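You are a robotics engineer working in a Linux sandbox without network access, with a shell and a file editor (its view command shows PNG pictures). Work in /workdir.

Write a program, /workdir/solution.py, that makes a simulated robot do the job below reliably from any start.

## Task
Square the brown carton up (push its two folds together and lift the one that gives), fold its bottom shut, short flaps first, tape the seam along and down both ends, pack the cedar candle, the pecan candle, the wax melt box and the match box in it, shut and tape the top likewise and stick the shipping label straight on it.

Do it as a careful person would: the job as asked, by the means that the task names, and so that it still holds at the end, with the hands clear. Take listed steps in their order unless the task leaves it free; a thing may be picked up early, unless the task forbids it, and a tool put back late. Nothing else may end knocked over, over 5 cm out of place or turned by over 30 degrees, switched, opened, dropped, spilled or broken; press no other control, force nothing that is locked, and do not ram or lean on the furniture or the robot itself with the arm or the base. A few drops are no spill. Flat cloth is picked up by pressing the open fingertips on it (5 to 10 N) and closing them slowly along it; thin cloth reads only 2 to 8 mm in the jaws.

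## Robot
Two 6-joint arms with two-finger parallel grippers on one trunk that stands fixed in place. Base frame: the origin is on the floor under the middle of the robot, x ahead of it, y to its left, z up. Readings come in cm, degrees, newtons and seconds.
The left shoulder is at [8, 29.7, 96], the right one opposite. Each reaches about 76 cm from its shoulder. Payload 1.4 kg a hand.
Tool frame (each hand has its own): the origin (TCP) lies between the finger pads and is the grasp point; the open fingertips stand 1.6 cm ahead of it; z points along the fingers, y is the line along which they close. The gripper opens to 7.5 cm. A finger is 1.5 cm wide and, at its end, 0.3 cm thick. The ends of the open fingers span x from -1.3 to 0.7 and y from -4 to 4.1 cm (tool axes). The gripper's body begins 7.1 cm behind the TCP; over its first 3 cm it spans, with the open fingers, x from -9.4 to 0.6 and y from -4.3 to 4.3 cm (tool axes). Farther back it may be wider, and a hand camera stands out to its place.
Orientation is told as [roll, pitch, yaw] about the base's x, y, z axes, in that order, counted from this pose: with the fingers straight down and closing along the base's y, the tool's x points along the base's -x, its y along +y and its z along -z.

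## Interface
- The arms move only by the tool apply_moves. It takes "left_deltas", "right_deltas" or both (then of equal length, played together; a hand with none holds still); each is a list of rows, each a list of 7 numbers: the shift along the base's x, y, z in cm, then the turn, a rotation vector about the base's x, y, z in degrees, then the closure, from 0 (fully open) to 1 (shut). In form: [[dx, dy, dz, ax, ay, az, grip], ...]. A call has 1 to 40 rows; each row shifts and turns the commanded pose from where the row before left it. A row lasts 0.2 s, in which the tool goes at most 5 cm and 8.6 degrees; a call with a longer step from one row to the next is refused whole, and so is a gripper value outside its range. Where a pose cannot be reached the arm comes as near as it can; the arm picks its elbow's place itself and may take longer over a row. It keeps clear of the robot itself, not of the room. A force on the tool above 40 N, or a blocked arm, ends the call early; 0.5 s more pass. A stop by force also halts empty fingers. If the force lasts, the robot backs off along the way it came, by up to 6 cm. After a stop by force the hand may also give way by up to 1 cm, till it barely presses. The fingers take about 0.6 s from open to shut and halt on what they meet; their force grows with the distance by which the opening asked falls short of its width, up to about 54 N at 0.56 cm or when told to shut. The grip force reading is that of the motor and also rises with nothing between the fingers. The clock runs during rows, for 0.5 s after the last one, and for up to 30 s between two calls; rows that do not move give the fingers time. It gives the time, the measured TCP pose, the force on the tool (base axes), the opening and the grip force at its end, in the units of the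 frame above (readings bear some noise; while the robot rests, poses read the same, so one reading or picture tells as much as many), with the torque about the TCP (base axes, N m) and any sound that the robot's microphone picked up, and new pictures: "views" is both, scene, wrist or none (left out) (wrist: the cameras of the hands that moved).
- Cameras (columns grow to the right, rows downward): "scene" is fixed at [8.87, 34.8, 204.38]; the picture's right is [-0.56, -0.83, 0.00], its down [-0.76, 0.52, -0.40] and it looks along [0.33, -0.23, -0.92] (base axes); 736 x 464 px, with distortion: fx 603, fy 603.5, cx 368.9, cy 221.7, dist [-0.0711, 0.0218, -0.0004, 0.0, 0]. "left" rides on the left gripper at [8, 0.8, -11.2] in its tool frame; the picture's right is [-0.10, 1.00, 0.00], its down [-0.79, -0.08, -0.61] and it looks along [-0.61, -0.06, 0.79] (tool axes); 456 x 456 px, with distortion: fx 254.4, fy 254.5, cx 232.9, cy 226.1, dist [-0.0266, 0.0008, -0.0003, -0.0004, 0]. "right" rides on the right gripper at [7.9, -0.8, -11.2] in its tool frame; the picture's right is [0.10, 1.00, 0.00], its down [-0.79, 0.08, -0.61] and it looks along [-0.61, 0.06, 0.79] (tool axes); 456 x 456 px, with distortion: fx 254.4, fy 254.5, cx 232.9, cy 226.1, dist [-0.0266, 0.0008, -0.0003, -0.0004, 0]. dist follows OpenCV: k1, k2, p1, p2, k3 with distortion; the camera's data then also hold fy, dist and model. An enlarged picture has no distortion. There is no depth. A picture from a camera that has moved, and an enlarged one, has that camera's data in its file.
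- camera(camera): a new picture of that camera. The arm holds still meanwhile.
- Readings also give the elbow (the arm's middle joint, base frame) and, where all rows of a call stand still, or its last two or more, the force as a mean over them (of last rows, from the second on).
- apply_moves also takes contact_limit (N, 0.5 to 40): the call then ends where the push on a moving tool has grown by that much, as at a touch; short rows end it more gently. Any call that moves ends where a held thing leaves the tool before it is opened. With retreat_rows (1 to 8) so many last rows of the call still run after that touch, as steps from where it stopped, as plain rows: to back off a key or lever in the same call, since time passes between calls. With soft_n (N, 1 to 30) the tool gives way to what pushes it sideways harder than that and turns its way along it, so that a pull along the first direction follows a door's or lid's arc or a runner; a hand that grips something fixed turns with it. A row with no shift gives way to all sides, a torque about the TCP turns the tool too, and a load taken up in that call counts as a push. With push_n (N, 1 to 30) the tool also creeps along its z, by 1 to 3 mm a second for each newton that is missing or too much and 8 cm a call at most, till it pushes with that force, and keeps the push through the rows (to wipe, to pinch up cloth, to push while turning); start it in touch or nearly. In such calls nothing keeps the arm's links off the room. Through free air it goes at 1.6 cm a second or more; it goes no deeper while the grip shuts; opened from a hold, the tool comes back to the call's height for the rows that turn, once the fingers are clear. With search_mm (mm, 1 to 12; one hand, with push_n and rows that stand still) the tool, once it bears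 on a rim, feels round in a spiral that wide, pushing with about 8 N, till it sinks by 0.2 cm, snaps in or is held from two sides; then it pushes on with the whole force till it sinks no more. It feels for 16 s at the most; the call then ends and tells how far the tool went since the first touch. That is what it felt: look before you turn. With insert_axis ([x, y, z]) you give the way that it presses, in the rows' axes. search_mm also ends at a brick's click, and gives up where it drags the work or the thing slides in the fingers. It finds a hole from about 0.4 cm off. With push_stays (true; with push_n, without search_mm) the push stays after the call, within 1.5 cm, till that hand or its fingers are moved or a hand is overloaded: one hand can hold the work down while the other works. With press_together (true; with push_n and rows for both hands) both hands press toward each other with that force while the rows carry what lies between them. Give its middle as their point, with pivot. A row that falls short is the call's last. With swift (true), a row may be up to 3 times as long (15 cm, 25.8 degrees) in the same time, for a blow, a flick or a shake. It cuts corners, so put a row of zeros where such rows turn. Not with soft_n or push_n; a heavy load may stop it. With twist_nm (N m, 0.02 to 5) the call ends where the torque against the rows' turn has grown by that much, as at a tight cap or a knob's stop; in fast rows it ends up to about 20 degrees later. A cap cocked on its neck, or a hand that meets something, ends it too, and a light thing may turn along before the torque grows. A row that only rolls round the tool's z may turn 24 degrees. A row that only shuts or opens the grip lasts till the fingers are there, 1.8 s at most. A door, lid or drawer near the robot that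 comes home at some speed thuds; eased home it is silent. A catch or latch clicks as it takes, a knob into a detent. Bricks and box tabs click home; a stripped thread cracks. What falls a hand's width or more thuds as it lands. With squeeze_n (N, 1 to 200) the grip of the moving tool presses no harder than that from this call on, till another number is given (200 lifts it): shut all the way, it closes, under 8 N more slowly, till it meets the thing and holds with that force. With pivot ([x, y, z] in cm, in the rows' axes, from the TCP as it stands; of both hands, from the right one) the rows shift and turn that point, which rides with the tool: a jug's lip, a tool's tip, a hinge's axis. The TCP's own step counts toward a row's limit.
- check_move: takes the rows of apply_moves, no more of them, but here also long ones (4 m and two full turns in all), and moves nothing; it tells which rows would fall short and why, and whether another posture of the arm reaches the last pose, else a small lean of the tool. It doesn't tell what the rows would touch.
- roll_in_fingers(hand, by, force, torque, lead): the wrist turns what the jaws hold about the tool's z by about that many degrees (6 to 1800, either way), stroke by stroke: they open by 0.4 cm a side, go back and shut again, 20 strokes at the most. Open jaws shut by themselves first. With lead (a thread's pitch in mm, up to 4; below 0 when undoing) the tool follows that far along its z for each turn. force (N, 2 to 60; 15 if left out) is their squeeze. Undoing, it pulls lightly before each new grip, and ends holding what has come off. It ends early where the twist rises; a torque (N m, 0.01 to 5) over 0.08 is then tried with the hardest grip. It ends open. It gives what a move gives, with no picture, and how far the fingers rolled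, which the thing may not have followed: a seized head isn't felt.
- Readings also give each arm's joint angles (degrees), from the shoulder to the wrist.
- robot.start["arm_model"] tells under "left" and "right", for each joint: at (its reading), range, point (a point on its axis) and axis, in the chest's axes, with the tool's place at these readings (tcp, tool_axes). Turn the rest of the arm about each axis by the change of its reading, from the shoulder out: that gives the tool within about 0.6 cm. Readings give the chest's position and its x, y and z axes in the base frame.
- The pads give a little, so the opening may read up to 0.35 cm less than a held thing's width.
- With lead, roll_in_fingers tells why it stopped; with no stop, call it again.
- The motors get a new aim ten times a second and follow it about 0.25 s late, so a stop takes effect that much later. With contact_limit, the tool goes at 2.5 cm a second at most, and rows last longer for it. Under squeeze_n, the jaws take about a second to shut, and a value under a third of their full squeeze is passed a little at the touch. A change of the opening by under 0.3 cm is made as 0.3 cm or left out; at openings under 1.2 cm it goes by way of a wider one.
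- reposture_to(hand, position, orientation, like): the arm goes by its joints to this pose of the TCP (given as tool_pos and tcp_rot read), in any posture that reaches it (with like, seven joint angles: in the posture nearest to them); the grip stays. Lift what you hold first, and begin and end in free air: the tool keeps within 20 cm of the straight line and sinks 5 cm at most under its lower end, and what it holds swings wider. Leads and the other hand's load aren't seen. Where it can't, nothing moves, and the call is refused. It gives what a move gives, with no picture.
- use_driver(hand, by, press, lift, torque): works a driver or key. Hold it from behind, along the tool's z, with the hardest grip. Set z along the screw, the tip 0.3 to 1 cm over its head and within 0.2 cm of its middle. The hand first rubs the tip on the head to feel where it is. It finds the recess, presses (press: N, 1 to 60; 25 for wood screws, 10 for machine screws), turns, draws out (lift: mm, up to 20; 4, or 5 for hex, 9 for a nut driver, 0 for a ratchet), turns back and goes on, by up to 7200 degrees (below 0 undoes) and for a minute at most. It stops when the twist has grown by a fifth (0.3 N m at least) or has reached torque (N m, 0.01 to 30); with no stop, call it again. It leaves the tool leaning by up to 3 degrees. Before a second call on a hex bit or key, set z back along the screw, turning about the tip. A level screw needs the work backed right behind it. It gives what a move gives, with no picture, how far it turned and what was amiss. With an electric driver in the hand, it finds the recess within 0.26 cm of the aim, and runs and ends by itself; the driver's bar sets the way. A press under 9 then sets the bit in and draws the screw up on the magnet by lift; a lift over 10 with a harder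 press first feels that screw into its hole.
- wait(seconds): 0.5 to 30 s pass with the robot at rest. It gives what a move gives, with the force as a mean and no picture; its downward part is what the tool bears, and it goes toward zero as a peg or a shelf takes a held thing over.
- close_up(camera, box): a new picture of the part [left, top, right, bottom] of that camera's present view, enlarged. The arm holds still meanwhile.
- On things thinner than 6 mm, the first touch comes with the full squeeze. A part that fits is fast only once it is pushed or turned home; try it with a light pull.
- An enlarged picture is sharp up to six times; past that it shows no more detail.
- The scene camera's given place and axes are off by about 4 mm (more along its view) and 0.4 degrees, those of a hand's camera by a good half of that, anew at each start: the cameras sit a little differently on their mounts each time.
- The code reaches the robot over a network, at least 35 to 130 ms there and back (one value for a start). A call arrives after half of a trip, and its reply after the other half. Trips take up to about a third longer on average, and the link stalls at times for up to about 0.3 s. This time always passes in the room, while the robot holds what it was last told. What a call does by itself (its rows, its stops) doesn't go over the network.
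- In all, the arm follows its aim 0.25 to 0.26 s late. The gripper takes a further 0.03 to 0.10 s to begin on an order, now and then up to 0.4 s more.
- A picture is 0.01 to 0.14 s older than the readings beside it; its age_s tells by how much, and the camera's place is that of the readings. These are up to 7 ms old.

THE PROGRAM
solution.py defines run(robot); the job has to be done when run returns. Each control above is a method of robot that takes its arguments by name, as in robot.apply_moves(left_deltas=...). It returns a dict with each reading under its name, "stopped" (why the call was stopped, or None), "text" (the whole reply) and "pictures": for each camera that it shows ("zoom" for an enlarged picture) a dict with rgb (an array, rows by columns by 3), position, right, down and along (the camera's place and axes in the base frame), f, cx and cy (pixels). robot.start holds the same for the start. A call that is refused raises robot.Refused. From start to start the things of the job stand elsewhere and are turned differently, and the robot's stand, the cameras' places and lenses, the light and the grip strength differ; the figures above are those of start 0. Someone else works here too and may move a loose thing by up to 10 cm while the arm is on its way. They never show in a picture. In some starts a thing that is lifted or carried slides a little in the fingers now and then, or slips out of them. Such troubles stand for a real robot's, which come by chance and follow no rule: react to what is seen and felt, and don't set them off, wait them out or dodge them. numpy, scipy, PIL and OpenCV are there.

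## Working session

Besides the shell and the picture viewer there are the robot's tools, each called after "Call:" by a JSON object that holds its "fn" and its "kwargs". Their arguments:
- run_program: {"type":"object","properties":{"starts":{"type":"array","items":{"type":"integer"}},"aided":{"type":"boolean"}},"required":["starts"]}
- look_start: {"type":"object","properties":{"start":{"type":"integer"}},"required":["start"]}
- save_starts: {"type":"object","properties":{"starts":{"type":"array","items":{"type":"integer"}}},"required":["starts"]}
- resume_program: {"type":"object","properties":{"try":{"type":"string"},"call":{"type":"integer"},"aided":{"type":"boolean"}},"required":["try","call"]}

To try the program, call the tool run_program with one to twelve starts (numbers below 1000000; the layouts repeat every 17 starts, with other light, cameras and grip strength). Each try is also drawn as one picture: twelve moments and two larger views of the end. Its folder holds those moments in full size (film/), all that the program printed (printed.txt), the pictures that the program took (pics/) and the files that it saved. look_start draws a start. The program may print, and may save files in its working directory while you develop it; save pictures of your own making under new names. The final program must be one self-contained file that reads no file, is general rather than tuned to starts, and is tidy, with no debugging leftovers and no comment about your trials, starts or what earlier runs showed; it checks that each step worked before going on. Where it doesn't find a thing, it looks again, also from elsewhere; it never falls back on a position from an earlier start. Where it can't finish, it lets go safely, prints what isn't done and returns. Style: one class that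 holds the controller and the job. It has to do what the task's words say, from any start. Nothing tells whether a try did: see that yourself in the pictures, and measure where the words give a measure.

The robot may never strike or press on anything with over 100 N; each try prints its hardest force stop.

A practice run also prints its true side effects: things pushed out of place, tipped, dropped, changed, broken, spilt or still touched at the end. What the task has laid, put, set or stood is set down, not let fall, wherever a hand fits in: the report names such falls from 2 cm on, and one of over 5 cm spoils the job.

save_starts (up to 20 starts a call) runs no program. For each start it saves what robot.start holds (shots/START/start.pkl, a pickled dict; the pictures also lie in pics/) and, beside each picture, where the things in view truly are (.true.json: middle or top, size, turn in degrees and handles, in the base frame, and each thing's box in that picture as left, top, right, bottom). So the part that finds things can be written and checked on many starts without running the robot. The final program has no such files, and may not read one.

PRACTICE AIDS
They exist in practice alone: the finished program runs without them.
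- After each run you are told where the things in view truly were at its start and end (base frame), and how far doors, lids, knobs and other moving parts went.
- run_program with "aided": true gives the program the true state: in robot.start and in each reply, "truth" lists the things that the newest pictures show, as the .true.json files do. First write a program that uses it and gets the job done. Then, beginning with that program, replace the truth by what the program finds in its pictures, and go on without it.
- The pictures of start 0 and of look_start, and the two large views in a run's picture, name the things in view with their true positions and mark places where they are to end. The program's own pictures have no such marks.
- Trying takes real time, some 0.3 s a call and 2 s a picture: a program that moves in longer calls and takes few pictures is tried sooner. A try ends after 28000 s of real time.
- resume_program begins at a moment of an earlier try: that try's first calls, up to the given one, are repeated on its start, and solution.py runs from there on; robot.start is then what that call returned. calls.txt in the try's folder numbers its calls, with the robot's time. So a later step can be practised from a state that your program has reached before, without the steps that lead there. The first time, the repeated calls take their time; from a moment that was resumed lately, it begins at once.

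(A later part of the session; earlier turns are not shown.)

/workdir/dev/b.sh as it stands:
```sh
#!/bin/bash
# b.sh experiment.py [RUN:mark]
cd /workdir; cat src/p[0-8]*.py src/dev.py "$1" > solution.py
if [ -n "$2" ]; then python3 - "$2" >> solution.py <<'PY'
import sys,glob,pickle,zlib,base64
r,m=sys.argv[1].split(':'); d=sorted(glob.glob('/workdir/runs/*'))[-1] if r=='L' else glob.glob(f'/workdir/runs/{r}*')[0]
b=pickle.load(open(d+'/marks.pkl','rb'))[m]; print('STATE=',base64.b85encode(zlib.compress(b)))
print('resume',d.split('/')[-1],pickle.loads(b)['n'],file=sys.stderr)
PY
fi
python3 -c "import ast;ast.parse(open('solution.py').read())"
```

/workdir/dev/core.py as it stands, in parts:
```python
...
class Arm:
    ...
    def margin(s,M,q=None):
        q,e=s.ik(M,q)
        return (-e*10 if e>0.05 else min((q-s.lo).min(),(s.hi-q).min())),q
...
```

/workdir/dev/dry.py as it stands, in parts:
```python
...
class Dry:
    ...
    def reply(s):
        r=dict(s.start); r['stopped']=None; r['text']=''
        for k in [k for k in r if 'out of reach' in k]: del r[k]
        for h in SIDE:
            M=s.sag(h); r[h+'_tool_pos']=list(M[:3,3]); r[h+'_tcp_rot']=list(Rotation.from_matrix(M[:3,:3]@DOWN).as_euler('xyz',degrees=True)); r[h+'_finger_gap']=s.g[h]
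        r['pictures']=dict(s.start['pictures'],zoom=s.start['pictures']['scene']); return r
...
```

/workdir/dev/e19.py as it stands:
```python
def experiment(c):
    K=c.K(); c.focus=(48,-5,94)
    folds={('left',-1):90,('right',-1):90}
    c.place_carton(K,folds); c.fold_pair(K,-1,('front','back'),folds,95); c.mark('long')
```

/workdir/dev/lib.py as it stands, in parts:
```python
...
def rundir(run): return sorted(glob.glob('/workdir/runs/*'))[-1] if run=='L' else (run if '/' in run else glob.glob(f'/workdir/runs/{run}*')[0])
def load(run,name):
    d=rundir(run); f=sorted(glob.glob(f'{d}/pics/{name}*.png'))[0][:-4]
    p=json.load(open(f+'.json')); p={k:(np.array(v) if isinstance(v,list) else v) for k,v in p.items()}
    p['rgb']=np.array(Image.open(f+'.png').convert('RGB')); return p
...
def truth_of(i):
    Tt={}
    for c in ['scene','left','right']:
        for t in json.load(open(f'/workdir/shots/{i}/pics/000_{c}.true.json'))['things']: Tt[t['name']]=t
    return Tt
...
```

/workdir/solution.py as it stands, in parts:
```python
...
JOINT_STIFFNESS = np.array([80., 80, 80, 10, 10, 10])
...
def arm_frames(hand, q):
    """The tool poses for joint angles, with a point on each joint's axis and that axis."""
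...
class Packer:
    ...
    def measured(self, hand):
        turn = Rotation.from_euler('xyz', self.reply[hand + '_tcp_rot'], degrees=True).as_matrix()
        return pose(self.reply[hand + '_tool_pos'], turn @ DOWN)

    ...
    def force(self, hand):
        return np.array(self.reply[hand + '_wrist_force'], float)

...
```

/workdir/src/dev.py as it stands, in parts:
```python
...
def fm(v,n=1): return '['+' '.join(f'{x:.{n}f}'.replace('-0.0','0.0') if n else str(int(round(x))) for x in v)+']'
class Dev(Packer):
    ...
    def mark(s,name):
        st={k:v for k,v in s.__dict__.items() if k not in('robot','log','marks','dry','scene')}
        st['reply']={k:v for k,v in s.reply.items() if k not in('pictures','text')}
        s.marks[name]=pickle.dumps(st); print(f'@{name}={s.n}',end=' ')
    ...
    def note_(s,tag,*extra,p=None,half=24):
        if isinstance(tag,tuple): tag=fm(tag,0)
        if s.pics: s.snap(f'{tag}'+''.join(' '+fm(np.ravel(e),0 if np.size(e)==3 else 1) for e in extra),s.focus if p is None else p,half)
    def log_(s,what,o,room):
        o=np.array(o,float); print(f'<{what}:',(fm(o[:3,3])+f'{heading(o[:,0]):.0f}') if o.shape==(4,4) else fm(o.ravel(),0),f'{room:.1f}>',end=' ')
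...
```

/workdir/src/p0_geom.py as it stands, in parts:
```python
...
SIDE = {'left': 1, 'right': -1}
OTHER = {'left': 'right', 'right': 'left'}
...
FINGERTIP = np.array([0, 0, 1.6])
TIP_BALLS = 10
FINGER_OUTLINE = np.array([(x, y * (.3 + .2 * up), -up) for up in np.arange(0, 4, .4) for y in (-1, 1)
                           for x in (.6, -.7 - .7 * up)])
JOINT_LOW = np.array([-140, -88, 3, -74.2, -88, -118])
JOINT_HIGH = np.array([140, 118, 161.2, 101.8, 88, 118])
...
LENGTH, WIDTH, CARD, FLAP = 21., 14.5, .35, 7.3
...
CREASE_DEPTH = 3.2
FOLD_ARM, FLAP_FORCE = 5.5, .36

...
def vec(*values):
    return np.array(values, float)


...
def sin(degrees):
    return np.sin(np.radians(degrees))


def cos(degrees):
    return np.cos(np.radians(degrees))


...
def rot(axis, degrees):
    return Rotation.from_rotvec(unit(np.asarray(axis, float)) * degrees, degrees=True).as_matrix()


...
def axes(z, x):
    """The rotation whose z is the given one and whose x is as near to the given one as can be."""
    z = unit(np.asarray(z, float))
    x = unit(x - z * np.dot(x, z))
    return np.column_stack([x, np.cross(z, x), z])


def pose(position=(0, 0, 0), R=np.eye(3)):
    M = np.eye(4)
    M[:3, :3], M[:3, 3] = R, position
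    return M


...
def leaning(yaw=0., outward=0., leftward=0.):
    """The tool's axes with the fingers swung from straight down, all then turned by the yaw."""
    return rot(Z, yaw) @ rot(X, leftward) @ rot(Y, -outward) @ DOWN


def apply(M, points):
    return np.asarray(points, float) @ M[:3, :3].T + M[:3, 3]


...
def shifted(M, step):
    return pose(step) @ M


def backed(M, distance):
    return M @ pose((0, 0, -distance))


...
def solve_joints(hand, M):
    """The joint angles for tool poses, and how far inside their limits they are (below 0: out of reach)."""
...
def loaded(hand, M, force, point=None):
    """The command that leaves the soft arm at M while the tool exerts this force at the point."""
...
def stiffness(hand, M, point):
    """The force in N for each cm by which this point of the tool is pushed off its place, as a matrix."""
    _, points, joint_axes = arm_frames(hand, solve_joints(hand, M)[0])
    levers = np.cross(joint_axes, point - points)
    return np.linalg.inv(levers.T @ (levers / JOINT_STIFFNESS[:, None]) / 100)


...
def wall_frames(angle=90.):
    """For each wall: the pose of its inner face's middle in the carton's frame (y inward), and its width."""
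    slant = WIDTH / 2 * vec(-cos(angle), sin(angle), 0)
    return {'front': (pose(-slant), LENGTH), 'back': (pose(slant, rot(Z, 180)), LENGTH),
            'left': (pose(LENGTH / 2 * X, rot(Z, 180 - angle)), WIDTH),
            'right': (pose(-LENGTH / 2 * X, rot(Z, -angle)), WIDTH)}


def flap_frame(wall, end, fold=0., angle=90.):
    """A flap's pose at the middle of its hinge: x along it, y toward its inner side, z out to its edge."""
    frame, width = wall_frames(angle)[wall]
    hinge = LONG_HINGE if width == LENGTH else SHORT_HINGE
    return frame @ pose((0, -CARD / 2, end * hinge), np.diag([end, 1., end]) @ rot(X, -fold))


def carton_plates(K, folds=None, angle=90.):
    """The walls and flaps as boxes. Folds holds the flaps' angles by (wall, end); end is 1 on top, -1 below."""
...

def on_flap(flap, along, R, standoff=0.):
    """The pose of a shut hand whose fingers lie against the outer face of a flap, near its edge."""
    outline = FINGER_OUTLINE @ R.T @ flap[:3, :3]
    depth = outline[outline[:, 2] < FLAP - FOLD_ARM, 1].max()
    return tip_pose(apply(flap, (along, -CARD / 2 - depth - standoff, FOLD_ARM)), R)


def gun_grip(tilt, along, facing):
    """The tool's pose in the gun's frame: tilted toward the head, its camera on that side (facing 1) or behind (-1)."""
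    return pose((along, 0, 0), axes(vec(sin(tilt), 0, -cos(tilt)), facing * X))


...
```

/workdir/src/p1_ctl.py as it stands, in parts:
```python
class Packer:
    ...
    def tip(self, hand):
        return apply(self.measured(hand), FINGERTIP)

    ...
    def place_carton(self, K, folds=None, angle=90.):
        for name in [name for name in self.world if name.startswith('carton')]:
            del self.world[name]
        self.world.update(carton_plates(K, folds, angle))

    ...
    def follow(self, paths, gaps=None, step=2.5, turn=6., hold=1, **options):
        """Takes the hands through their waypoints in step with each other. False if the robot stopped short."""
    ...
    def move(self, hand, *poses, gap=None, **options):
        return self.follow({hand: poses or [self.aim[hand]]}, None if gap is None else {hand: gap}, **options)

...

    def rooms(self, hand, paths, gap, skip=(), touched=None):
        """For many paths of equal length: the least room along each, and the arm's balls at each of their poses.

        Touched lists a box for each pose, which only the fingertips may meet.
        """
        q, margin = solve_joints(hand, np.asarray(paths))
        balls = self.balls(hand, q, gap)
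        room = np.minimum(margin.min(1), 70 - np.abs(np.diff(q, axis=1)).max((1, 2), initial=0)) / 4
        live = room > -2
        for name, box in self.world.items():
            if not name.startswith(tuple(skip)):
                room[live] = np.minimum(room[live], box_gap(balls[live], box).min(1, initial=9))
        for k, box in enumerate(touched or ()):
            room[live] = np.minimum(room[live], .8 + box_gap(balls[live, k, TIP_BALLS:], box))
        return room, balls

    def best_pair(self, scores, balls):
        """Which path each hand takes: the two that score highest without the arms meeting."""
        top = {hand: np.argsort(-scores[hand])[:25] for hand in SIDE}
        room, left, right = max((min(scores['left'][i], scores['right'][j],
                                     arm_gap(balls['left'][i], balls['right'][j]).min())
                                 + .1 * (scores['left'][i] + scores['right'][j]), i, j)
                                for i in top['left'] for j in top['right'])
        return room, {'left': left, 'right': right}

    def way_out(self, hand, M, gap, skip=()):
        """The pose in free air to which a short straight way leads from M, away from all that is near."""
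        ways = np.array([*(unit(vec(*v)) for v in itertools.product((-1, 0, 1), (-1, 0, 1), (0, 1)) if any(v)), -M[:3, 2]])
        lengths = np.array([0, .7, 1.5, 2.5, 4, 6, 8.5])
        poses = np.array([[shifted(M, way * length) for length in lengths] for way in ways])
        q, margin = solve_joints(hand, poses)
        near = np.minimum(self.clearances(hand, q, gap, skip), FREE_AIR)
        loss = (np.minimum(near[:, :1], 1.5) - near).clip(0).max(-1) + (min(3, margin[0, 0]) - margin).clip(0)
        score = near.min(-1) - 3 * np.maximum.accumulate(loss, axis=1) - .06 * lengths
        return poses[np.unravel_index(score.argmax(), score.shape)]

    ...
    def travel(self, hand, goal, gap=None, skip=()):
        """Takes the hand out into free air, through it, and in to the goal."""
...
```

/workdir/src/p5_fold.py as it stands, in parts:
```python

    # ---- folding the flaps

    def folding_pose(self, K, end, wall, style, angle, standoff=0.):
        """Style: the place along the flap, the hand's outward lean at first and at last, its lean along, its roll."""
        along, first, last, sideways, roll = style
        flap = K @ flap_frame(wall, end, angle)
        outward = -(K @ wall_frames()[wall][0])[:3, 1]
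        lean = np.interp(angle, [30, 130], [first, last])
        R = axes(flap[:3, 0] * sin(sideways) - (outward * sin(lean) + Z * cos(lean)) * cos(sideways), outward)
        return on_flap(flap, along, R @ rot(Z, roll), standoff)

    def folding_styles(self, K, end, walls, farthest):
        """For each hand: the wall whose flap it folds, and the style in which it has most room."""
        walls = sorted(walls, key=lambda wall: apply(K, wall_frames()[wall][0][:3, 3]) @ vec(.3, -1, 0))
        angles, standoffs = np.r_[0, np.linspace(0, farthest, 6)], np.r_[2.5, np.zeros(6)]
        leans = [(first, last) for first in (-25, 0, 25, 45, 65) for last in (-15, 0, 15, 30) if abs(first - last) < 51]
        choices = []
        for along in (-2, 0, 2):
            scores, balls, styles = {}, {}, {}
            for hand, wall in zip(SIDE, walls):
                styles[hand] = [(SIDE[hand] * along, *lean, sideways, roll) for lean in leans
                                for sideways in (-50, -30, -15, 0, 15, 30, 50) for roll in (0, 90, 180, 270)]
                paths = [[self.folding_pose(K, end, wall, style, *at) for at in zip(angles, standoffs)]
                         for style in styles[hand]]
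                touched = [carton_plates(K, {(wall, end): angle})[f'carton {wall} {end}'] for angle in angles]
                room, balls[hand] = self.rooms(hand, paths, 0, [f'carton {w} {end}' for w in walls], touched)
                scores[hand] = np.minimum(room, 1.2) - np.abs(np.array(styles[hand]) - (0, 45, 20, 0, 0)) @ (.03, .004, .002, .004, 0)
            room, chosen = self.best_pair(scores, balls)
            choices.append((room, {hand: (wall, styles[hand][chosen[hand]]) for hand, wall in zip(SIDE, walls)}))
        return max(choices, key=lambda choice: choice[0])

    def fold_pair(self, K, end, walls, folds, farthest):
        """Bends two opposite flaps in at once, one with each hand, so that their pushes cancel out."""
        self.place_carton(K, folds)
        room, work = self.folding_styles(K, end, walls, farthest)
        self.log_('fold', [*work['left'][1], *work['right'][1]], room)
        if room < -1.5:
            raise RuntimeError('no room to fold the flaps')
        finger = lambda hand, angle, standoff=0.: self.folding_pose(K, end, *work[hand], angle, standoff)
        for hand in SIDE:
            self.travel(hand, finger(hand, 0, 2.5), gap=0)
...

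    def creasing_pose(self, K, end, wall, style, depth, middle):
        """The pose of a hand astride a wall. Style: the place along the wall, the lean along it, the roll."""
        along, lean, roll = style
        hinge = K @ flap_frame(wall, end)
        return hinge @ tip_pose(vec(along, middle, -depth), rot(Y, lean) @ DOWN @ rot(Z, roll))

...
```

```bash
cd /workdir; python3 - <<'E'
s=open('src/p5_fold.py').read()
b=s.index("    def creasing_pose")
new='''
    # ---- folding the flaps

    def folding_styles(self, K, end, walls, farthest):
        """For each hand: the wall whose flap it folds, and the style in which it has most room."""
        walls = sorted(walls, key=lambda wall: apply(K, wall_frames()[wall][0][:3, 3]) @ vec(.3, -1, 0))
        stages = [(0, 2.5)] + [(angle, 0) for angle in np.linspace(0, farthest, 5)]
        choices = []
        for along in (-2, 0, 2):
            scores, balls, styles = {}, {}, {}
            for hand, wall in zip(SIDE, walls):
                styles[hand] = np.array([(SIDE[hand] * along, first, first + more, sideways, roll)
                                         for first in range(-30, 31, 10) for more in (0, 15, 30, 45)
                                         for sideways in (-45, -30, -15, 0, 15, 30, 45) for roll in range(0, 360, 45)])
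                styles[hand] = styles[hand][overhang(styles[hand]) > 17]
                paths = np.stack([folding_pose(K, end, wall, styles[hand], *stage) for stage in stages], 1)
                touched = [carton_plates(K, {(wall, end): angle})[f'carton {wall} {end}'] for angle, _ in stages]
                room, balls[hand] = self.rooms(hand, paths, 0, [f'carton {w} {end}' for w in walls], touched)
                scores[hand] = (np.minimum(room, 1) + .025 * np.minimum(overhang(styles[hand]) - 35, 0)
                                - np.abs(styles[hand] - (0, 0, 20, 0, 0)) @ (.03, 0, .002, .004, 0))
            room, chosen = self.best_pair(scores, balls)
            choices.append((room, {hand: (wall, styles[hand][chosen[hand]]) for hand, wall in zip(SIDE, walls)}))
        return max(choices, key=lambda choice: choice[0])

    def fold_pair(self, K, end, walls, folds, farthest):
        """Bends two opposite flaps in at once, one with each hand, so that their pushes cancel out."""
        self.place_carton(K, folds)
        room, work = self.folding_styles(K, end, walls, farthest)
        self.log_('fold', [*work['left'][1], overhang(work['left'][1]), *work['right'][1], overhang(work['right'][1])], room)
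        if room < -1.5:
            raise RuntimeError('no room to fold the flaps')
        finger = lambda hand, angle, standoff=0.: folding_pose(K, end, *work[hand], angle, standoff)
        for hand in SIDE:
            self.travel(hand, finger(hand, 0, 2.5), gap=0)
        self.follow({hand: [finger(hand, 0, 1)] for hand in SIDE}, step=1)
        offset = {hand: self.lag(hand) for hand in SIDE}
        usual, extra = FLAP_FORCE * wall_frames()[walls[0]][1], dict.fromkeys(SIDE, 0.)
        for angle in np.linspace(0, farthest, 9):
            places = {hand: finger(hand, angle) for hand in SIDE}
            normals = {hand: (K @ flap_frame(work[hand][0], end, max(angle, overhang(work[hand][1]))))[:3, 1] for hand in SIDE}
            push = usual * np.interp(angle, [0, 15], [.25, 1])
            self.follow({hand: [loaded(hand, shifted(places[hand], .6 * offset[hand]), (push + extra[hand]) * normals[hand])]
                         for hand in SIDE}, step=.8, turn=3)
            for hand in SIDE:
                lag = (apply(places[hand], FINGERTIP) - self.tip(hand)) @ normals[hand]
                extra[hand] = np.clip(extra[hand] + 2 * lag, -push / 3, 6)
            self.note_(int(angle), list(extra.values()))
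        self.mark('bent')
        self.follow({hand: [finger(hand, angle) for angle in (80, 65, 50)] + [finger(hand, 45, 2)] for hand in SIDE}, step=1.2)
        self.follow({hand: [backed(self.aim[hand], 5)] for hand in SIDE})
        self.note_('off')

'''
open('src/p5_fold.py','w').write(new+s[b:])
s=open('src/p0_geom.py').read()
a=s.index("def on_flap("); b=s.index("def gun_grip")
s=s[:a]+'''def folding_axes(style, angle):
    """The tool's axes in the frame of an upright flap.

    Style: the place along the flap, the hand's outward lean at first and at last, its lean along the flap, its roll.
    """
    _, first, last, sideways, roll = np.moveaxis(np.asarray(style, float), -1, 0)
    lean = first + (last - first) * np.clip((angle - 25) / 65, 0, 1)
    return Rotation.from_euler('XYZ', np.stack([180 + lean, sideways, roll - 90], -1), degrees=True).as_matrix()


def overhang(style):
    """The angle up to which a flap meets the slanting fingers with its edge, so that they cannot slide down on it."""
    outline = FINGER_OUTLINE @ np.swapaxes(folding_axes(style, 0), -1, -2) - (0, .4, 0)
    slants = np.degrees(np.arctan2(outline[..., 1], outline[..., 2]))
    return np.where(outline[..., 2] > 1.8, slants, -90).max(-1)


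def folding_pose(K, end, wall, style, angle, standoff=0.):
    """The pose of a shut hand whose fingers lie against the outer face of a flap, near its edge."""
    R = rot(X, angle) @ folding_axes(style, angle)
    outline = FINGER_OUTLINE @ np.swapaxes(R, -1, -2)
    depth = np.where(outline[..., 2] < FLAP - FOLD_ARM, outline[..., 1], 0).max(-1)
    M = np.zeros(R.shape[:-2] + (4, 4))
    M[..., :3, :3], M[..., 3, 3] = R, 1
    M[..., :3, 3] = np.stack([np.asarray(style)[..., 0], -CARD / 2 - depth - standoff, FOLD_ARM + 0 * depth], -1) - R @ FINGERTIP
    return K @ flap_frame(wall, end, angle) @ M


'''+s[b:]
s=s.replace("FOLD_ARM, FLAP_FORCE = 5.5, .36","FOLD_ARM, FLAP_FORCE = 5., .33")
s=s.replace("for x in (.6, -.7 - .7 * up)])","for x in (.6, -.7 - .8 * up)])")
open('src/p0_geom.py','w').write(s)
E
python3 - <<'E'
exec(open('/workdir/dev/lib.py').read())
for st in [(0,0,0,0,0),(0,20,20,0,0),(0,0,0,0,90),(0,-25,0,0,180),(0,0,0,30,0)]:
    print(st,folding_axes(st,0).T.round(2).tolist(),overhang(st))
print(np.linalg.det(flap_frame('front',-1)[:3,:3]),np.linalg.det(flap_frame('left',1)[:3,:3]))
E
dev/b.sh dev/e19.py 040:creased && time python3 dev/dry.py 5 -v | cut -c1-320 | grep -v '^#'
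```

```text
(0, 0, 0, 0, 0) [[0.0, 1.0, -0.0], [1.0, -0.0, 0.0], [0.0, -0.0, -1.0]] 5.710593137499651
(0, 20, 20, 0, 0) [[0.0, 0.94, 0.34], [1.0, -0.0, -0.0], [0.0, 0.34, -0.94]] -14.012322484649824
(0, 0, 0, 0, 90) [[1.0, 0.0, 0.0], [0.0, -1.0, 0.0], [0.0, -0.0, -1.0]] 9.771747352020872
(0, -25, 0, 0, 180) [[0.0, -0.91, 0.42], [-1.0, -0.0, 0.0], [-0.0, -0.42, -0.91]] 9.32901073360243
(0, 0, 0, 30, 0) [[0.0, 1.0, -0.0], [0.87, -0.0, 0.5], [0.5, -0.0, -0.87]] 5.7251778203455705
1.0 1.0
<fold: [0 10 40 15 135 35 0 -10 20 45 225 49] 1.0> #115 0 [-0.6 -0.6] |l [36.2 -1.9 98.3] F[1 0 1] |r [54.0 -2.9 97.2] F[-3 -2 -2] lb=91 rb=94 w=87 K[44.7 -2.4 88.4] x88
@bent=131 #134 off |l [37.5 -0.9 103.4] F[1 0 1] |r [50.2 -6.2 102.4] F[-3 -2 -2] lb=91 rb=94 w=87 K[44.7 -2.4 88.4] x88
@long=134 110:r:j5=3.4 | 113:l:carton front -1=-0.2 r:carton back -1=-0.7 | 116:l:carton front -1=-0.4 r:carton back -1=-1.0 | 118:arms=0.8 | 120:arms=-0.1 | 122:arms=-0.1 | 124:l:carton front -1=-0.6 arms=0.6 | 126:l:carton front -1=-1.1 arms=1.2 | 128:l:carton front -1=-1.4 r:carton back -1=-0.2 l:carton left -1=0.1 resume 040_start5 107

real	0m2.760s
user	0m2.780s
sys	0m0.120s
```

```bash
cd /workdir; sed -i "s/arm_gap(balls\['left'\]\[i\], balls\['right'\]\[j\]).min())/arm_gap(balls['left'][i], balls['right'][j]).min() - 2.5)/; s/\[:25\] for hand in SIDE/[:60] for hand in SIDE/" src/p1_ctl.py; dev/b.sh dev/e19.py 040:creased && time python3 dev/dry.py 5 -v | cut -c1-320 | grep -v '^#'
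```

```text
<fold: [0 10 25 15 135 35 0 -20 10 45 315 37] 0.9> #115 0 [-0.6 -0.6] |l [36.2 -1.9 98.3] F[1 0 1] |r [53.2 -2.8 97.6] F[-3 -2 -2] lb=91 rb=94 w=87 K[44.7 -2.4 88.4] x88
@bent=131 #134 off |l [37.8 -0.9 103.5] F[1 0 1] |r [49.8 -6.1 102.5] F[-3 -2 -2] lb=91 rb=94 w=87 K[44.7 -2.4 88.4] x88
@long=134 110:r:j2=2.5 | 113:l:carton front -1=-0.2 r:carton back -1=-0.7 | 116:l:carton front -1=-0.4 r:carton back -1=-0.6 | 124:r:carton back -1=-0.3 l:carton front -1=0.2 | 126:l:carton front -1=-1.3 r:carton back -1=-1.2 | 128:l:carton front -1=-1.3 r:carton back -1=-0.8 l:carton left -1=0.4 | 130:l:carton front -resume 040_start5 107

real	0m7.454s
user	0m7.384s
sys	0m0.155s
```

Call:
{"fn": "resume_program", "kwargs": {"try": "040_start5", "call": 107, "aided": true}}

```text
start 5: the program ran to its end; ended at 219 s after 27 calls; force stops 0; side effects: none; picture: runs/045_start5/film.png
truly, at the start (base frame, cm): brown carton middle [46.2, 3.0, 76.2], turned -92.0 degrees; cedar candle middle [62.0, 29.4, 78.3], turned -91.0 degrees; brown carton inside top [41.7, 3.2, 83.6], turned -92.0 degrees; pecan candle middle [54.0, 20.6, 78.3], turned -91.0 degrees; wax melt box middle [62.0, 20.4, 77.8], turned -91.0 degrees; match box middle [54.0, 29.7, 77.5], turned -91.0 degrees; shipping label middle [49.3, -35.9, 83.5], turned -118.0 degrees; brown carton back bottom flap middle [36.8, -11.1, 77.1], turned to 0.0 degrees (shut 90.0, open 0.0); brown carton back wall middle [45.6, -11.5, 77.1], turned to 178.0 degrees (shut 90.0, open 0.0); brown carton front bottom flap middle [37.5, 3.4, 76.2], turned to 0.0 degrees (shut 90.0, open 0.0); brown carton left bottom flap middle [38.0, 6.6, 76.8], turned to 0.0 degrees (shut 90.0, open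 0.0); brown carton left wall middle [46.3, 6.3, 76.8], turned to 2.0 degrees (shut 90.0, open 0.0); brown carton back top flap middle [54.3, -11.8, 77.1], turned to 0.0 degrees (shut 90.0, open 0.0); brown carton front top flap middle [55.0, 2.6, 76.2], turned to 0.0 degrees (shut 90.0, open 0.0); brown carton left top flap middle [54.7, 5.9, 76.8], turned to 0.0 degrees (shut 90.0, open 0.0); teal t-shirt middle [49.1, 63.9, 79.1], its own corners (two of the hem, then the upper outer ends) [[45.9, 62.8, 76.9], [48.5, 62.2, 76.1], [54.9, 55.3, 76.1], [46.4, 73.9, 76.2]], the middle of its top edge [53.4, 65.6, 76.2], 21% lying open
truly, at the end (base frame, cm): brown carton middle [35.3, -0.3, 88.4], turned -103.0 degrees; cedar candle middle [62.0, 29.4, 78.3], turned -91.0 degrees; brown carton inside top [42.6, -2.0, 92.9], turned -103.0 degrees; pecan candle middle [54.0, 20.6, 78.3], turned -91.0 degrees; wax melt box middle [62.0, 20.4, 77.8], turned -91.0 degrees; match box middle [54.0, 29.7, 77.5], turned -91.0 degrees; shipping label middle [49.3, -35.9, 83.5], turned -118.0 degrees; brown carton back bottom flap middle [49.0, -4.2, 97.1], turned to 10.1 degrees (shut 90.0, open 0.0); brown carton front bottom flap middle [38.0, -0.9, 95.9], turned to 49.0 degrees (shut 90.0, open 0.0); brown carton right bottom flap middle [41.0, -9.2, 92.9], turned to 92.0 degrees (shut 90.0, open 0.0); brown carton left bottom flap middle [44.0, 4.5, 93.0], turned to 91.4 degrees (shut 90.0, open 0.0); brown carton back wall middle [49.6, -4.4, 88.4], turned to 92.7 degrees (shut 90.0, open 0.0); brown carton right wall middle [40.0, -12.7, 88.4], turned to 87.3 degrees (shut 90.0, open 0.0); brown carton left wall middle [45.0, 8.0, 88.4], turned to 87.3 degrees (shut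 90.0, open 0.0); brown carton back top flap middle [49.7, -4.4, 79.6], turned to -1.3 degrees (shut 90.0, open 0.0); brown carton front top flap middle [35.4, -0.3, 79.6], turned to 1.3 degrees (shut 90.0, open 0.0)
truly, parts that move: brown carton back bottom flap turns from 90 (shut) to 0 (open) degrees: 0 at the start, -0.9 to 23.3 on the way, 10.1 at the end; brown carton back wall turns from 90 (shut) to 0 (open) degrees: 178 at the start, 89.1 to 178 on the way, 92.7 at the end; brown carton front bottom flap turns from 90 (shut) to 0 (open) degrees: 0 at the start, 0 to 90.4 on the way, 49 at the end; brown carton left bottom flap turns from 90 (shut) to 0 (open) degrees: 0 at the start, 0 to 91.4 on the way, 91.4 at the end; brown carton left wall turns from 90 (shut) to 0 (open) degrees: 2 at the start, 2 to 90.9 on the way, 87.3 at the end; brown carton back top flap turns from 90 (shut) to 0 (open) degrees: 0 at the start, -4 to 0.8 on the way, -1.3 at the end; brown carton front top flap turns from 90 (shut) to 0 (open) degrees: 0 at the start, 0 to 7.3 on the way, 1.3 at the end; brown carton left top flap turns from 90 (shut) to 0 (open) degrees: 0 at the start, 0 to 0 on the way, -0 at the end
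<fold: [0 10 25 15 135 35 0 -20 10 45 315 37] 0.9> #115 0 [-0.6 -0.6] |l [35.6 -1.9 98.3] F[0 0 0] |r [54.3 -2.9 97.8] F[6 1 2] bb=3 fb=2 lb=91 rb=92 w=87 K[44.5 -2.5 88.4] x87
#117 11 [-1.7 -1.9] |l [37.2 -1.7 98.1] F[-7 4 -1] |r [52.4 -3.3 97.5] F[7 0 2] bb=14 fb=13 lb=91 rb=92 w=90 K[44.4 -2.6 88.4] x80
#119 23 [-2.3 -2.3] |l [38.3 -1.5 97.8] F[-6 2 -1] |r [51.3 -3.4 97.3] F[8 -2 2] bb=21 fb=22 lb=91 rb=92 w=91 K[44.4 -2.6 88.4] x76
#121 35 [-0.4 -1.7] |l [38.4 -1.5 97.8] F[-6 2 2] |r [50.8 -3.7 97.3] F[3 -2 0] bb=22 fb=22 lb=91 rb=92 w=90 K[44.3 -2.7 88.4] x74
#123 47 [0.4 0.4] |l [39.7 -1.8 97.0] F[-4 0 5] |r [50.7 -3.8 97.3] F[2 -3 1] bb=22 fb=41 lb=91 rb=92 w=90 K[44.3 -2.8 88.4] x74
#125 59 [0.1 3.7] |l [40.6 -2.1 95.7] F[-4 -1 6] |r [50.4 -3.8 97.2] F[3 -3 4] bb=23 fb=62 ft=2 lb=91 rb=92 w=90 K[44.2 -2.7 88.4] x74
#127 71 [-1.3 4.6] |l [40.5 -2.1 94.2] F[-2 -2 6] |r [50.8 -4.0 95.1] F[1 -5 6] bb=18 bt=-4 fb=83 ft=6 lb=91 rb=92 w=90 K[43.6 -2.5 88.4] x74
#129 83 [-2.1 3.2] |l [40.3 -2.1 93.8] F[-2 0 7] |r [50.9 -4.3 93.6] F[2 -1 6] bb=15 bt=-4 fb=90 ft=7 lb=91 rb=92 w=90 K[43.4 -2.5 88.4] x74
#131 95 [-2.0 2.5] |l [40.5 -2.3 93.8] F[-1 1 9] |r [51.1 -4.3 93.6] F[1 -2 8] bb=15 bt=-2 fb=90 ft=6 lb=91 rb=92 w=90 K[43.7 -2.5 88.4] x74
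@bent=131 #134 off |l [37.7 -0.6 102.8] F[0 1 -1] |r [50.3 -6.1 100.9] F[0 0 -1] bb=10 fb=49 lb=91 rb=92 w=87 K[42.5 -2.3 88.4] x77
@long=134
```

```bash
cd /workdir; cat > dev/t.py <<'E'
exec(open('/workdir/dev/lib.py').read())
L=pickle.load(open(rundir('045')+'/replies.pkl','rb'))
for r in L[5:24:2]: print(r['right_joint angles'],r['right_wrist_force'],r['right_wrist_torque'])
K=pose((44.7,-2.4,88.4),axes(-Z,rot(Z,88)@X))
st=(0,-20,10,45,315)
for a in np.linspace(0,95,9):
    M=folding_pose(K,-1,'back',st,a); n=(K@flap_frame('back',-1,max(a,37)))[:3,1]
    C=loaded('right',M,7*n); print(int(a),fm(solve_joints('right',M)[0],0),fm(solve_joints('right',C)[0],0),fm(apply(M,FINGERTIP)),fm(apply(C,FINGERTIP)),fm(np.linalg.eigvalsh(stiffness('right',M,apply(M,FINGERTIP)))))
E
python3 dev/t.py
```

```text
[19.8, 43.0, 0.0, 51.8, 50.6, 55.3, -19.7] [6.0, 1.4, 2.2] [0.0, -0.01, 0.06]Traceback (most recent call last):
  File "/workdir/dev/t.py", line 3, in <module>
    for r in L[5:24:2]: print(r['right_joint angles'],r['right_wrist_force'],r['right_wrist_torque'])
                              ~^^^^^^^^^^^^^^^^^^^^^^
KeyError: 'right_joint angles'
```

```bash
cd /workdir; sed -i "s/for r in L\[5:24:2\]: print/for r in [r for r in L if 'right_joint angles' in r][5:15]: print/" dev/t.py; python3 dev/t.py
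```

```text
[19.8, 43.0, 0.0, 51.8, 50.6, 55.3, -19.7] [6.0, 1.4, 2.2] [0.0, -0.01, 0.06]
[20.4, 37.4, 0.0, 61.3, 47.4, 56.4, -18.9] [6.6, 0.1, 2.4] [-0.05, 0.08, 0.11]
[20.9, 33.7, 0.0, 67.8, 43.8, 57.6, -18.3] [7.7, -1.5, 2.4] [0.02, 0.09, 0.11]
[20.9, 34.1, 0.0, 66.3, 46.8, 57.6, -18.1] [3.0, -1.8, -0.3] [0.07, -0.04, 0.13]
[20.7, 36.2, 0.0, 62.3, 50.9, 57.5, -17.1] [2.0, -3.0, 0.6] [-0.05, -0.12, -0.02]
[20.2, 38.6, 0.0, 58.5, 54.7, 55.6, -15.9] [3.4, -3.2, 4.1] [-0.01, -0.14, -0.07]
[19.6, 44.0, 0.0, 53.2, 58.8, 55.3, -15.7] [0.6, -4.6, 5.6] [0.04, -0.16, -0.06]
[19.2, 49.0, 0.0, 47.1, 63.8, 55.0, -15.5] [2.0, -1.3, 6.5] [-0.14, 0.02, 0.03]
[18.7, 51.2, 0.0, 43.7, 65.8, 53.4, -15.4] [0.6, -1.7, 8.3] [-0.29, 0.12, -0.03]
[20.3, 40.4, 0.0, 51.3, 57.6, 53.2, -16.2] [-2.9, -0.4, -0.6] [0.05, -0.02, -0.06]
0 [20 41 40 62 34 -20] [21 43 42 71 36 -19] [54.3 -2.7 98.5] [49.7 -2.8 95.2] [1.2 1.4 4.0]
11 [21 36 48 59 34 -19] [22 38 50 68 36 -18] [52.7 -2.7 98.7] [48.0 -2.8 95.5] [1.2 1.4 4.2]
23 [22 32 55 56 33 -18] [23 33 57 65 35 -17] [51.1 -2.6 98.5] [46.4 -2.8 95.2] [1.2 1.4 4.4]
35 [21 33 53 60 35 -17] [23 35 55 69 37 -16] [49.9 -2.6 98.0] [45.3 -2.8 95.2] [1.2 1.4 4.2]
47 [21 36 50 65 37 -16] [22 38 51 73 37 -15] [49.0 -2.5 97.4] [45.0 -3.1 94.5] [1.3 1.5 4.1]
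59 [21 39 46 70 39 -15] [22 41 48 76 38 -15] [48.2 -2.5 96.6] [45.2 -3.4 93.5] [1.4 1.5 4.0]
71 [20 43 41 76 41 -14] [21 46 43 80 38 -15] [47.6 -2.5 95.7] [45.7 -3.6 92.5] [1.5 1.6 3.8]
83 [20 48 35 82 43 -14] [20 51 36 83 39 -15] [47.2 -2.5 94.7] [46.6 -3.7 91.4] [1.5 1.7 3.7]
95 [20 52 32 84 45 -14] [20 54 33 84 40 -15] [47.1 -2.5 93.6] [47.5 -3.8 90.2] [1.5 1.8 3.7]
```

```bash
cd /workdir; cat > dev/replay.py <<'E'
"""replay.py RUN [hand]: feeds the logged replies to solution.py and prints command minus measured joints"""
import io,contextlib,os
exec(open('/workdir/dev/lib.py').read())
d=rundir(sys.argv[1]); L=pickle.load(open(d+'/replies.pkl','rb')); hand=sys.argv[2]
os.chdir('/tmp'); ns={}; exec(open('/workdir/solution.py').read(),ns); out=[]
S=pickle.load(open('/workdir/shots/5/start.pkl','rb')); S['truth']=list(truth_of(5).values())
class Rp:
    start=S; k=0
    def __getattr__(s,name):
        def f(**a):
            r=dict(L[s.k],pictures=dict(S['pictures'],zoom=S['pictures']['scene'])); s.k+=1; return r
        return f
F=ns['Dev'].follow
def follow(c,*a,**k):
    ok=F(c,*a,**k); C,M=c.sent[hand],c.measured(hand); e=solve_joints(hand,C)[0]-solve_joints(hand,M)[0]
    q=solve_joints(hand,M)[0]; _,P,A=arm_frames(hand,q); W=np.r_[c.force(hand),c.reply[hand+'_wrist_torque']]
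    tau=-(np.cross(A,M[:3,3]-P)@W[:3]/100+A@W[3:])
    out.append(f"{c.n} cmd{fm(apply(C,FINGERTIP))} at{fm(c.tip(hand))} dq{fm(e)} kp*dq{fm(np.radians(e)*JOINT_STIFFNESS,2)} tau{fm(tau,2)}"); return ok
ns['Dev'].follow=follow
with contextlib.redirect_stdout(io.StringIO()): ns['run'](Rp())
print('\n'.join(out[int(sys.argv[3]):int(sys.argv[4])]))
E
python3 dev/replay.py 045 right 5 15
```

```text
113 cmd[52.9 -2.7 98.1] at[54.3 -2.9 97.8] dq[0.7 -2.3 2.8 0.5 -0.1 0.5] kp*dq[1.01 -3.19 3.89 0.09 0.01 0.09] tau[0.83 0.98 1.76 1.46 0.21 0.20]
116 cmd[48.9 -2.7 96.7] at[52.4 -3.3 97.5] dq[1.5 -0.8 1.7 5.2 1.5 0.8] kp*dq[2.06 -1.12 2.35 0.90 0.27 0.14] tau[1.54 0.95 1.87 1.40 0.40 0.24]
118 cmd[47.5 -2.7 96.6] at[51.3 -3.4 97.3] dq[1.6 -1.2 2.1 5.1 2.2 0.9] kp*dq[2.30 -1.68 2.88 0.90 0.39 0.16] tau[2.53 0.94 2.06 1.52 0.65 0.29]
120 cmd[46.6 -2.7 96.5] at[50.8 -3.7 97.3] dq[1.6 -0.4 1.6 5.8 3.5 2.0] kp*dq[2.22 -0.61 2.25 1.01 0.61 0.35] tau[1.43 -0.14 0.38 0.49 0.40 0.25]
122 cmd[45.8 -2.9 95.7] at[50.7 -3.8 97.3] dq[1.5 0.4 2.4 6.9 4.6 2.0] kp*dq[2.04 0.49 3.32 1.20 0.80 0.34] tau[1.85 0.37 0.44 0.31 0.60 0.21]
124 cmd[44.8 -3.4 93.9] at[50.4 -3.8 97.2] dq[1.7 2.1 3.0 8.7 3.3 1.3] kp*dq[2.36 2.88 4.17 1.52 0.58 0.22] tau[2.34 2.05 1.81 0.84 0.47 0.17]
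126 cmd[44.4 -4.2 91.5] at[50.8 -4.0 95.1] dq[1.7 1.9 4.4 9.6 2.2 0.8] kp*dq[2.43 2.59 6.08 1.67 0.39 0.15] tau[2.26 2.88 1.66 0.23 0.22 0.10]
128 cmd[45.8 -4.5 89.9] at[50.9 -4.3 93.6] dq[1.3 2.3 4.2 7.2 1.6 0.2] kp*dq[1.75 3.27 5.80 1.25 0.28 0.03] tau[1.05 3.10 2.06 0.48 -0.10 0.01]
130 cmd[47.3 -4.4 89.3] at[51.1 -4.3 93.6] dq[1.1 2.9 4.2 4.2 0.7 -0.1] kp*dq[1.53 4.05 5.93 0.73 0.12 0.02] tau[0.94 3.83 2.13 0.06 -0.22 -0.19]
132 cmd[50.6 -2.6 99.0] at[51.1 -2.7 99.7] dq[0.2 -0.4 2.0 -0.4 0.2 -0.5] kp*dq[0.33 -0.54 2.77 0.07 0.03 -0.10] tau[-0.52 -0.12 -0.59 -0.60 -0.18 -0.12]
```

```bash
cd /workdir; python3 - <<'E'
s=open('src/p5_fold.py').read()
b=s.index("    def creasing_pose")
new='''
    # ---- folding the flaps

    def folding_style(self, K, end, wall, farthest):
        """The hand that has most room to fold this flap, and its style."""
        styles = np.array([(along, first, first + more, sideways, roll) for along in (-2, 0, 2)
                           for first in range(-60, 1, 10) for more in (0, 20, 40, 60)
                           for sideways in range(-45, 46, 15) for roll in range(0, 360, 30)])
        styles = styles[np.abs(overhang(styles) - 55) < 15]
        angles = np.r_[0, np.linspace(0, farthest, 5)]
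        paths = np.stack([folding_pose(K, end, wall, styles, angle) for angle in angles], 1)
        paths[:, 0, 2, 3] += 3
        touched = [carton_plates(K, {(wall, end): angle})[f'carton {wall} {end}'] for angle in angles]
        cost = .04 * np.abs(overhang(styles) - 55) + np.abs(styles - (0, 0, -5, 0, 0)) @ (.05, 0, .003, .006, 0)
        scores = {hand: np.minimum(self.rooms(hand, paths, 0, [f'carton {wall} {end}'], touched, 9)[0], 1.2) - cost
                  for hand in SIDE}
        hand = max(SIDE, key=lambda hand: scores[hand].max())
        style = styles[scores[hand].argmax()]
        self.log_(hand, [*style, overhang(style)], scores[hand].max())
        if scores[hand].max() < -2:
            raise RuntimeError(f'no room to fold the {wall} flap')
        return hand, style

    def fold(self, K, end, wall, farthest):
        """Presses down on a flap's edge with slanting fingers, so steeply that the carton stays, and takes it over."""
        hand, style = self.folding_style(K, end, wall, farthest)
        finger = lambda angle: folding_pose(K, end, wall, style, angle)
        inward = (K @ flap_frame(wall, end))[:3, 1]
        self.park(OTHER[hand])
        self.travel(hand, shifted(finger(0), 3 * Z), gap=0)
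        self.move(hand, shifted(finger(0), 1.3 * Z), step=1)
        offset = self.lag(hand) * (.7, .7, 0)
        angle, push = 0., FLAP_FORCE * wall_frames()[wall][1]
        for _ in range(20):
            slant = np.interp(angle, [0, 20, 45, 90], [10, 20, 27, 0])
            force = push * (inward * sin(slant) - Z * cos(slant))
            self.move(hand, loaded(hand, shifted(finger(angle), offset), force), step=.8, turn=3)
            lag = (apply(finger(angle), FINGERTIP) - self.tip(hand)) @ (K @ flap_frame(wall, end, angle))[:3, 1]
            self.note_(int(angle), [push, lag])
            if angle >= farthest:
                break
            push = np.clip(push + 2.5 * lag, 4, 20)
            if lag < .8:
                angle = min(farthest, angle + 14)
        else:
            raise RuntimeError(f'the {wall} flap does not fold')
        self.move(hand, finger(75), finger(60), shifted(finger(45), 2 * Z), step=1.2)
        self.note_('off')

'''
open('src/p5_fold.py','w').write(new+s[b:])
s=open('src/p0_geom.py').read()
a=s.index("def folding_axes("); b=s.index("def gun_grip")
s=s[:a]+'''def folding_axes(style, angle):
    """The tool's axes in the frame of an upright flap.

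    Style: the place along the flap, the hand's outward lean at first and at last, its lean along the flap, its roll.
    """
    _, first, last, sideways, roll = np.moveaxis(np.asarray(style, float), -1, 0)
    lean = first + (last - first) * np.clip((angle - 35) / 55, 0, 1)
    return Rotation.from_euler('XYZ', np.stack([180 + lean, sideways, roll - 90], -1), degrees=True).as_matrix()


def overhang(style):
    """The angle up to which a flap meets the slanting fingers with its edge."""
    edges = FINGER_EDGES @ np.swapaxes(folding_axes(style, 0), -1, -2)
    return np.degrees(np.arctan2(edges[..., 1], edges[..., 2])).max(-1)


def folding_pose(K, end, wall, style, angle):
    """The pose of a shut hand whose fingers reach over a flap's edge, or, once it is past their slant, press on it."""
    R = rot(X, angle) @ folding_axes(style, angle)
    edges = FINGER_EDGES @ np.swapaxes(R, -1, -2)
    slants = np.arctan2(edges[..., 1], edges[..., 2])
    edge = np.take_along_axis(edges, slants.argmax(-1)[..., None, None], -2)[..., 0, :]
    slant = np.maximum(slants.max(-1), 0)
    aside = OVER_EDGE * edge[..., 0] / np.hypot(edge[..., 1], edge[..., 2])
    tip = np.stack([np.asarray(style)[..., 0] - np.clip(aside, -3, 3), -CARD / 2 - OVER_EDGE * np.sin(slant),
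                    FLAP - OVER_EDGE * np.cos(slant)], -1) - .5 * np.stack([0 * slant, np.cos(slant), -np.sin(slant)], -1)
    M = np.zeros(R.shape[:-2] + (4, 4))
    M[..., :3, :3], M[..., :3, 3], M[..., 3, 3] = R, tip - R @ FINGERTIP, 1
    return K @ flap_frame(wall, end, angle) @ M


'''+s[b:]
a=s.index("FINGER_OUTLINE ="); b=s.index("JOINT_LOW")
s=s[:a]+"FINGER_EDGES = np.array([(x, y, -1.) for x in (0, -.75) for y in (-.2, .2)])\n"+s[b:]
s=s.replace("FOLD_ARM, FLAP_FORCE = 5., .33","OVER_EDGE, FLAP_FORCE = 2.3, .5")
s=s.replace("TIP_BALLS = 10","TIP_BALLS = 16")
open('src/p0_geom.py','w').write(s)
s=open('src/p1_ctl.py').read()
s=s.replace("def rooms(self, hand, paths, gap, skip=(), touched=None):","def rooms(self, hand, paths, gap, skip=(), touched=None, give=0):")
s=s.replace("        Touched lists a box for each pose, which only the fingertips may meet.\n","        Touched lists a box for each pose, which only the fingers may meet. Give: degrees that the wrist needs to press.\n")
s=s.replace("""        room = np.minimum(margin.min(1), 70""","""        margin = np.minimum(margin, np.minimum(q - JOINT_LOW, JOINT_HIGH - q)[..., 3:].min(-1) - give)
        room = np.minimum(margin.min(1), 70""")
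a=s.index("    def best_pair(self"); b=s.index("    def way_out(self")
s=s[:a]+s[b:]
s+='''
    def park(self, hand):
        """Takes the hand out of the other one's way and out of the scene camera's view of the work."""
        goal = pose((24, 40 * SIDE[hand], 101), leaning(0, 10))
        if np.linalg.norm(self.aim[hand][:3, 3] - goal[:3, 3]) > 2:
            self.travel(hand, goal)
'''
open('src/p1_ctl.py','w').write(s)
E
cat > dev/e19.py <<'E'
def experiment(c):
    c.focus=(48,-5,94)
    folds={('left',-1):90,('right',-1):90}
    for w in ('back','front'):
        K=c.K(); c.place_carton(K,folds); c.fold(K,-1,w,95); folds[w,-1]=50
    c.place_carton(c.K(),folds); c.mark('long')
E
dev/b.sh dev/e19.py 040:creased && time python3 dev/dry.py 5 -v | sed 's/#[0-9]* [0-9o].*//' | cut -c1-720 | grep -v '^$'
```

```text
<right: [0 -40 -20 0 270 51] 1.0> 
<left: [0 0 40 45 180 53] 0.7> 
@long=153 112:r:carton back -1=-0.5 r:carton right -1=0.4 | 136:l:carton front -1=-0.7 | 138:l:carton front -1=-1.3 | 140:l:carton front -1=-0.2 | 146:l:carton front -1=0.2 | 148:l:carton front -1=-1.3 | 150:l:carton front -1=-1.0 l:carton back -1=0.3 l:carton left -1=-0.3 | 152:l:carton front -1=-1.4 (46 calls)resume 040_start5 107

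real	0m3.080s
user	0m2.834s
sys	0m0.271s
```

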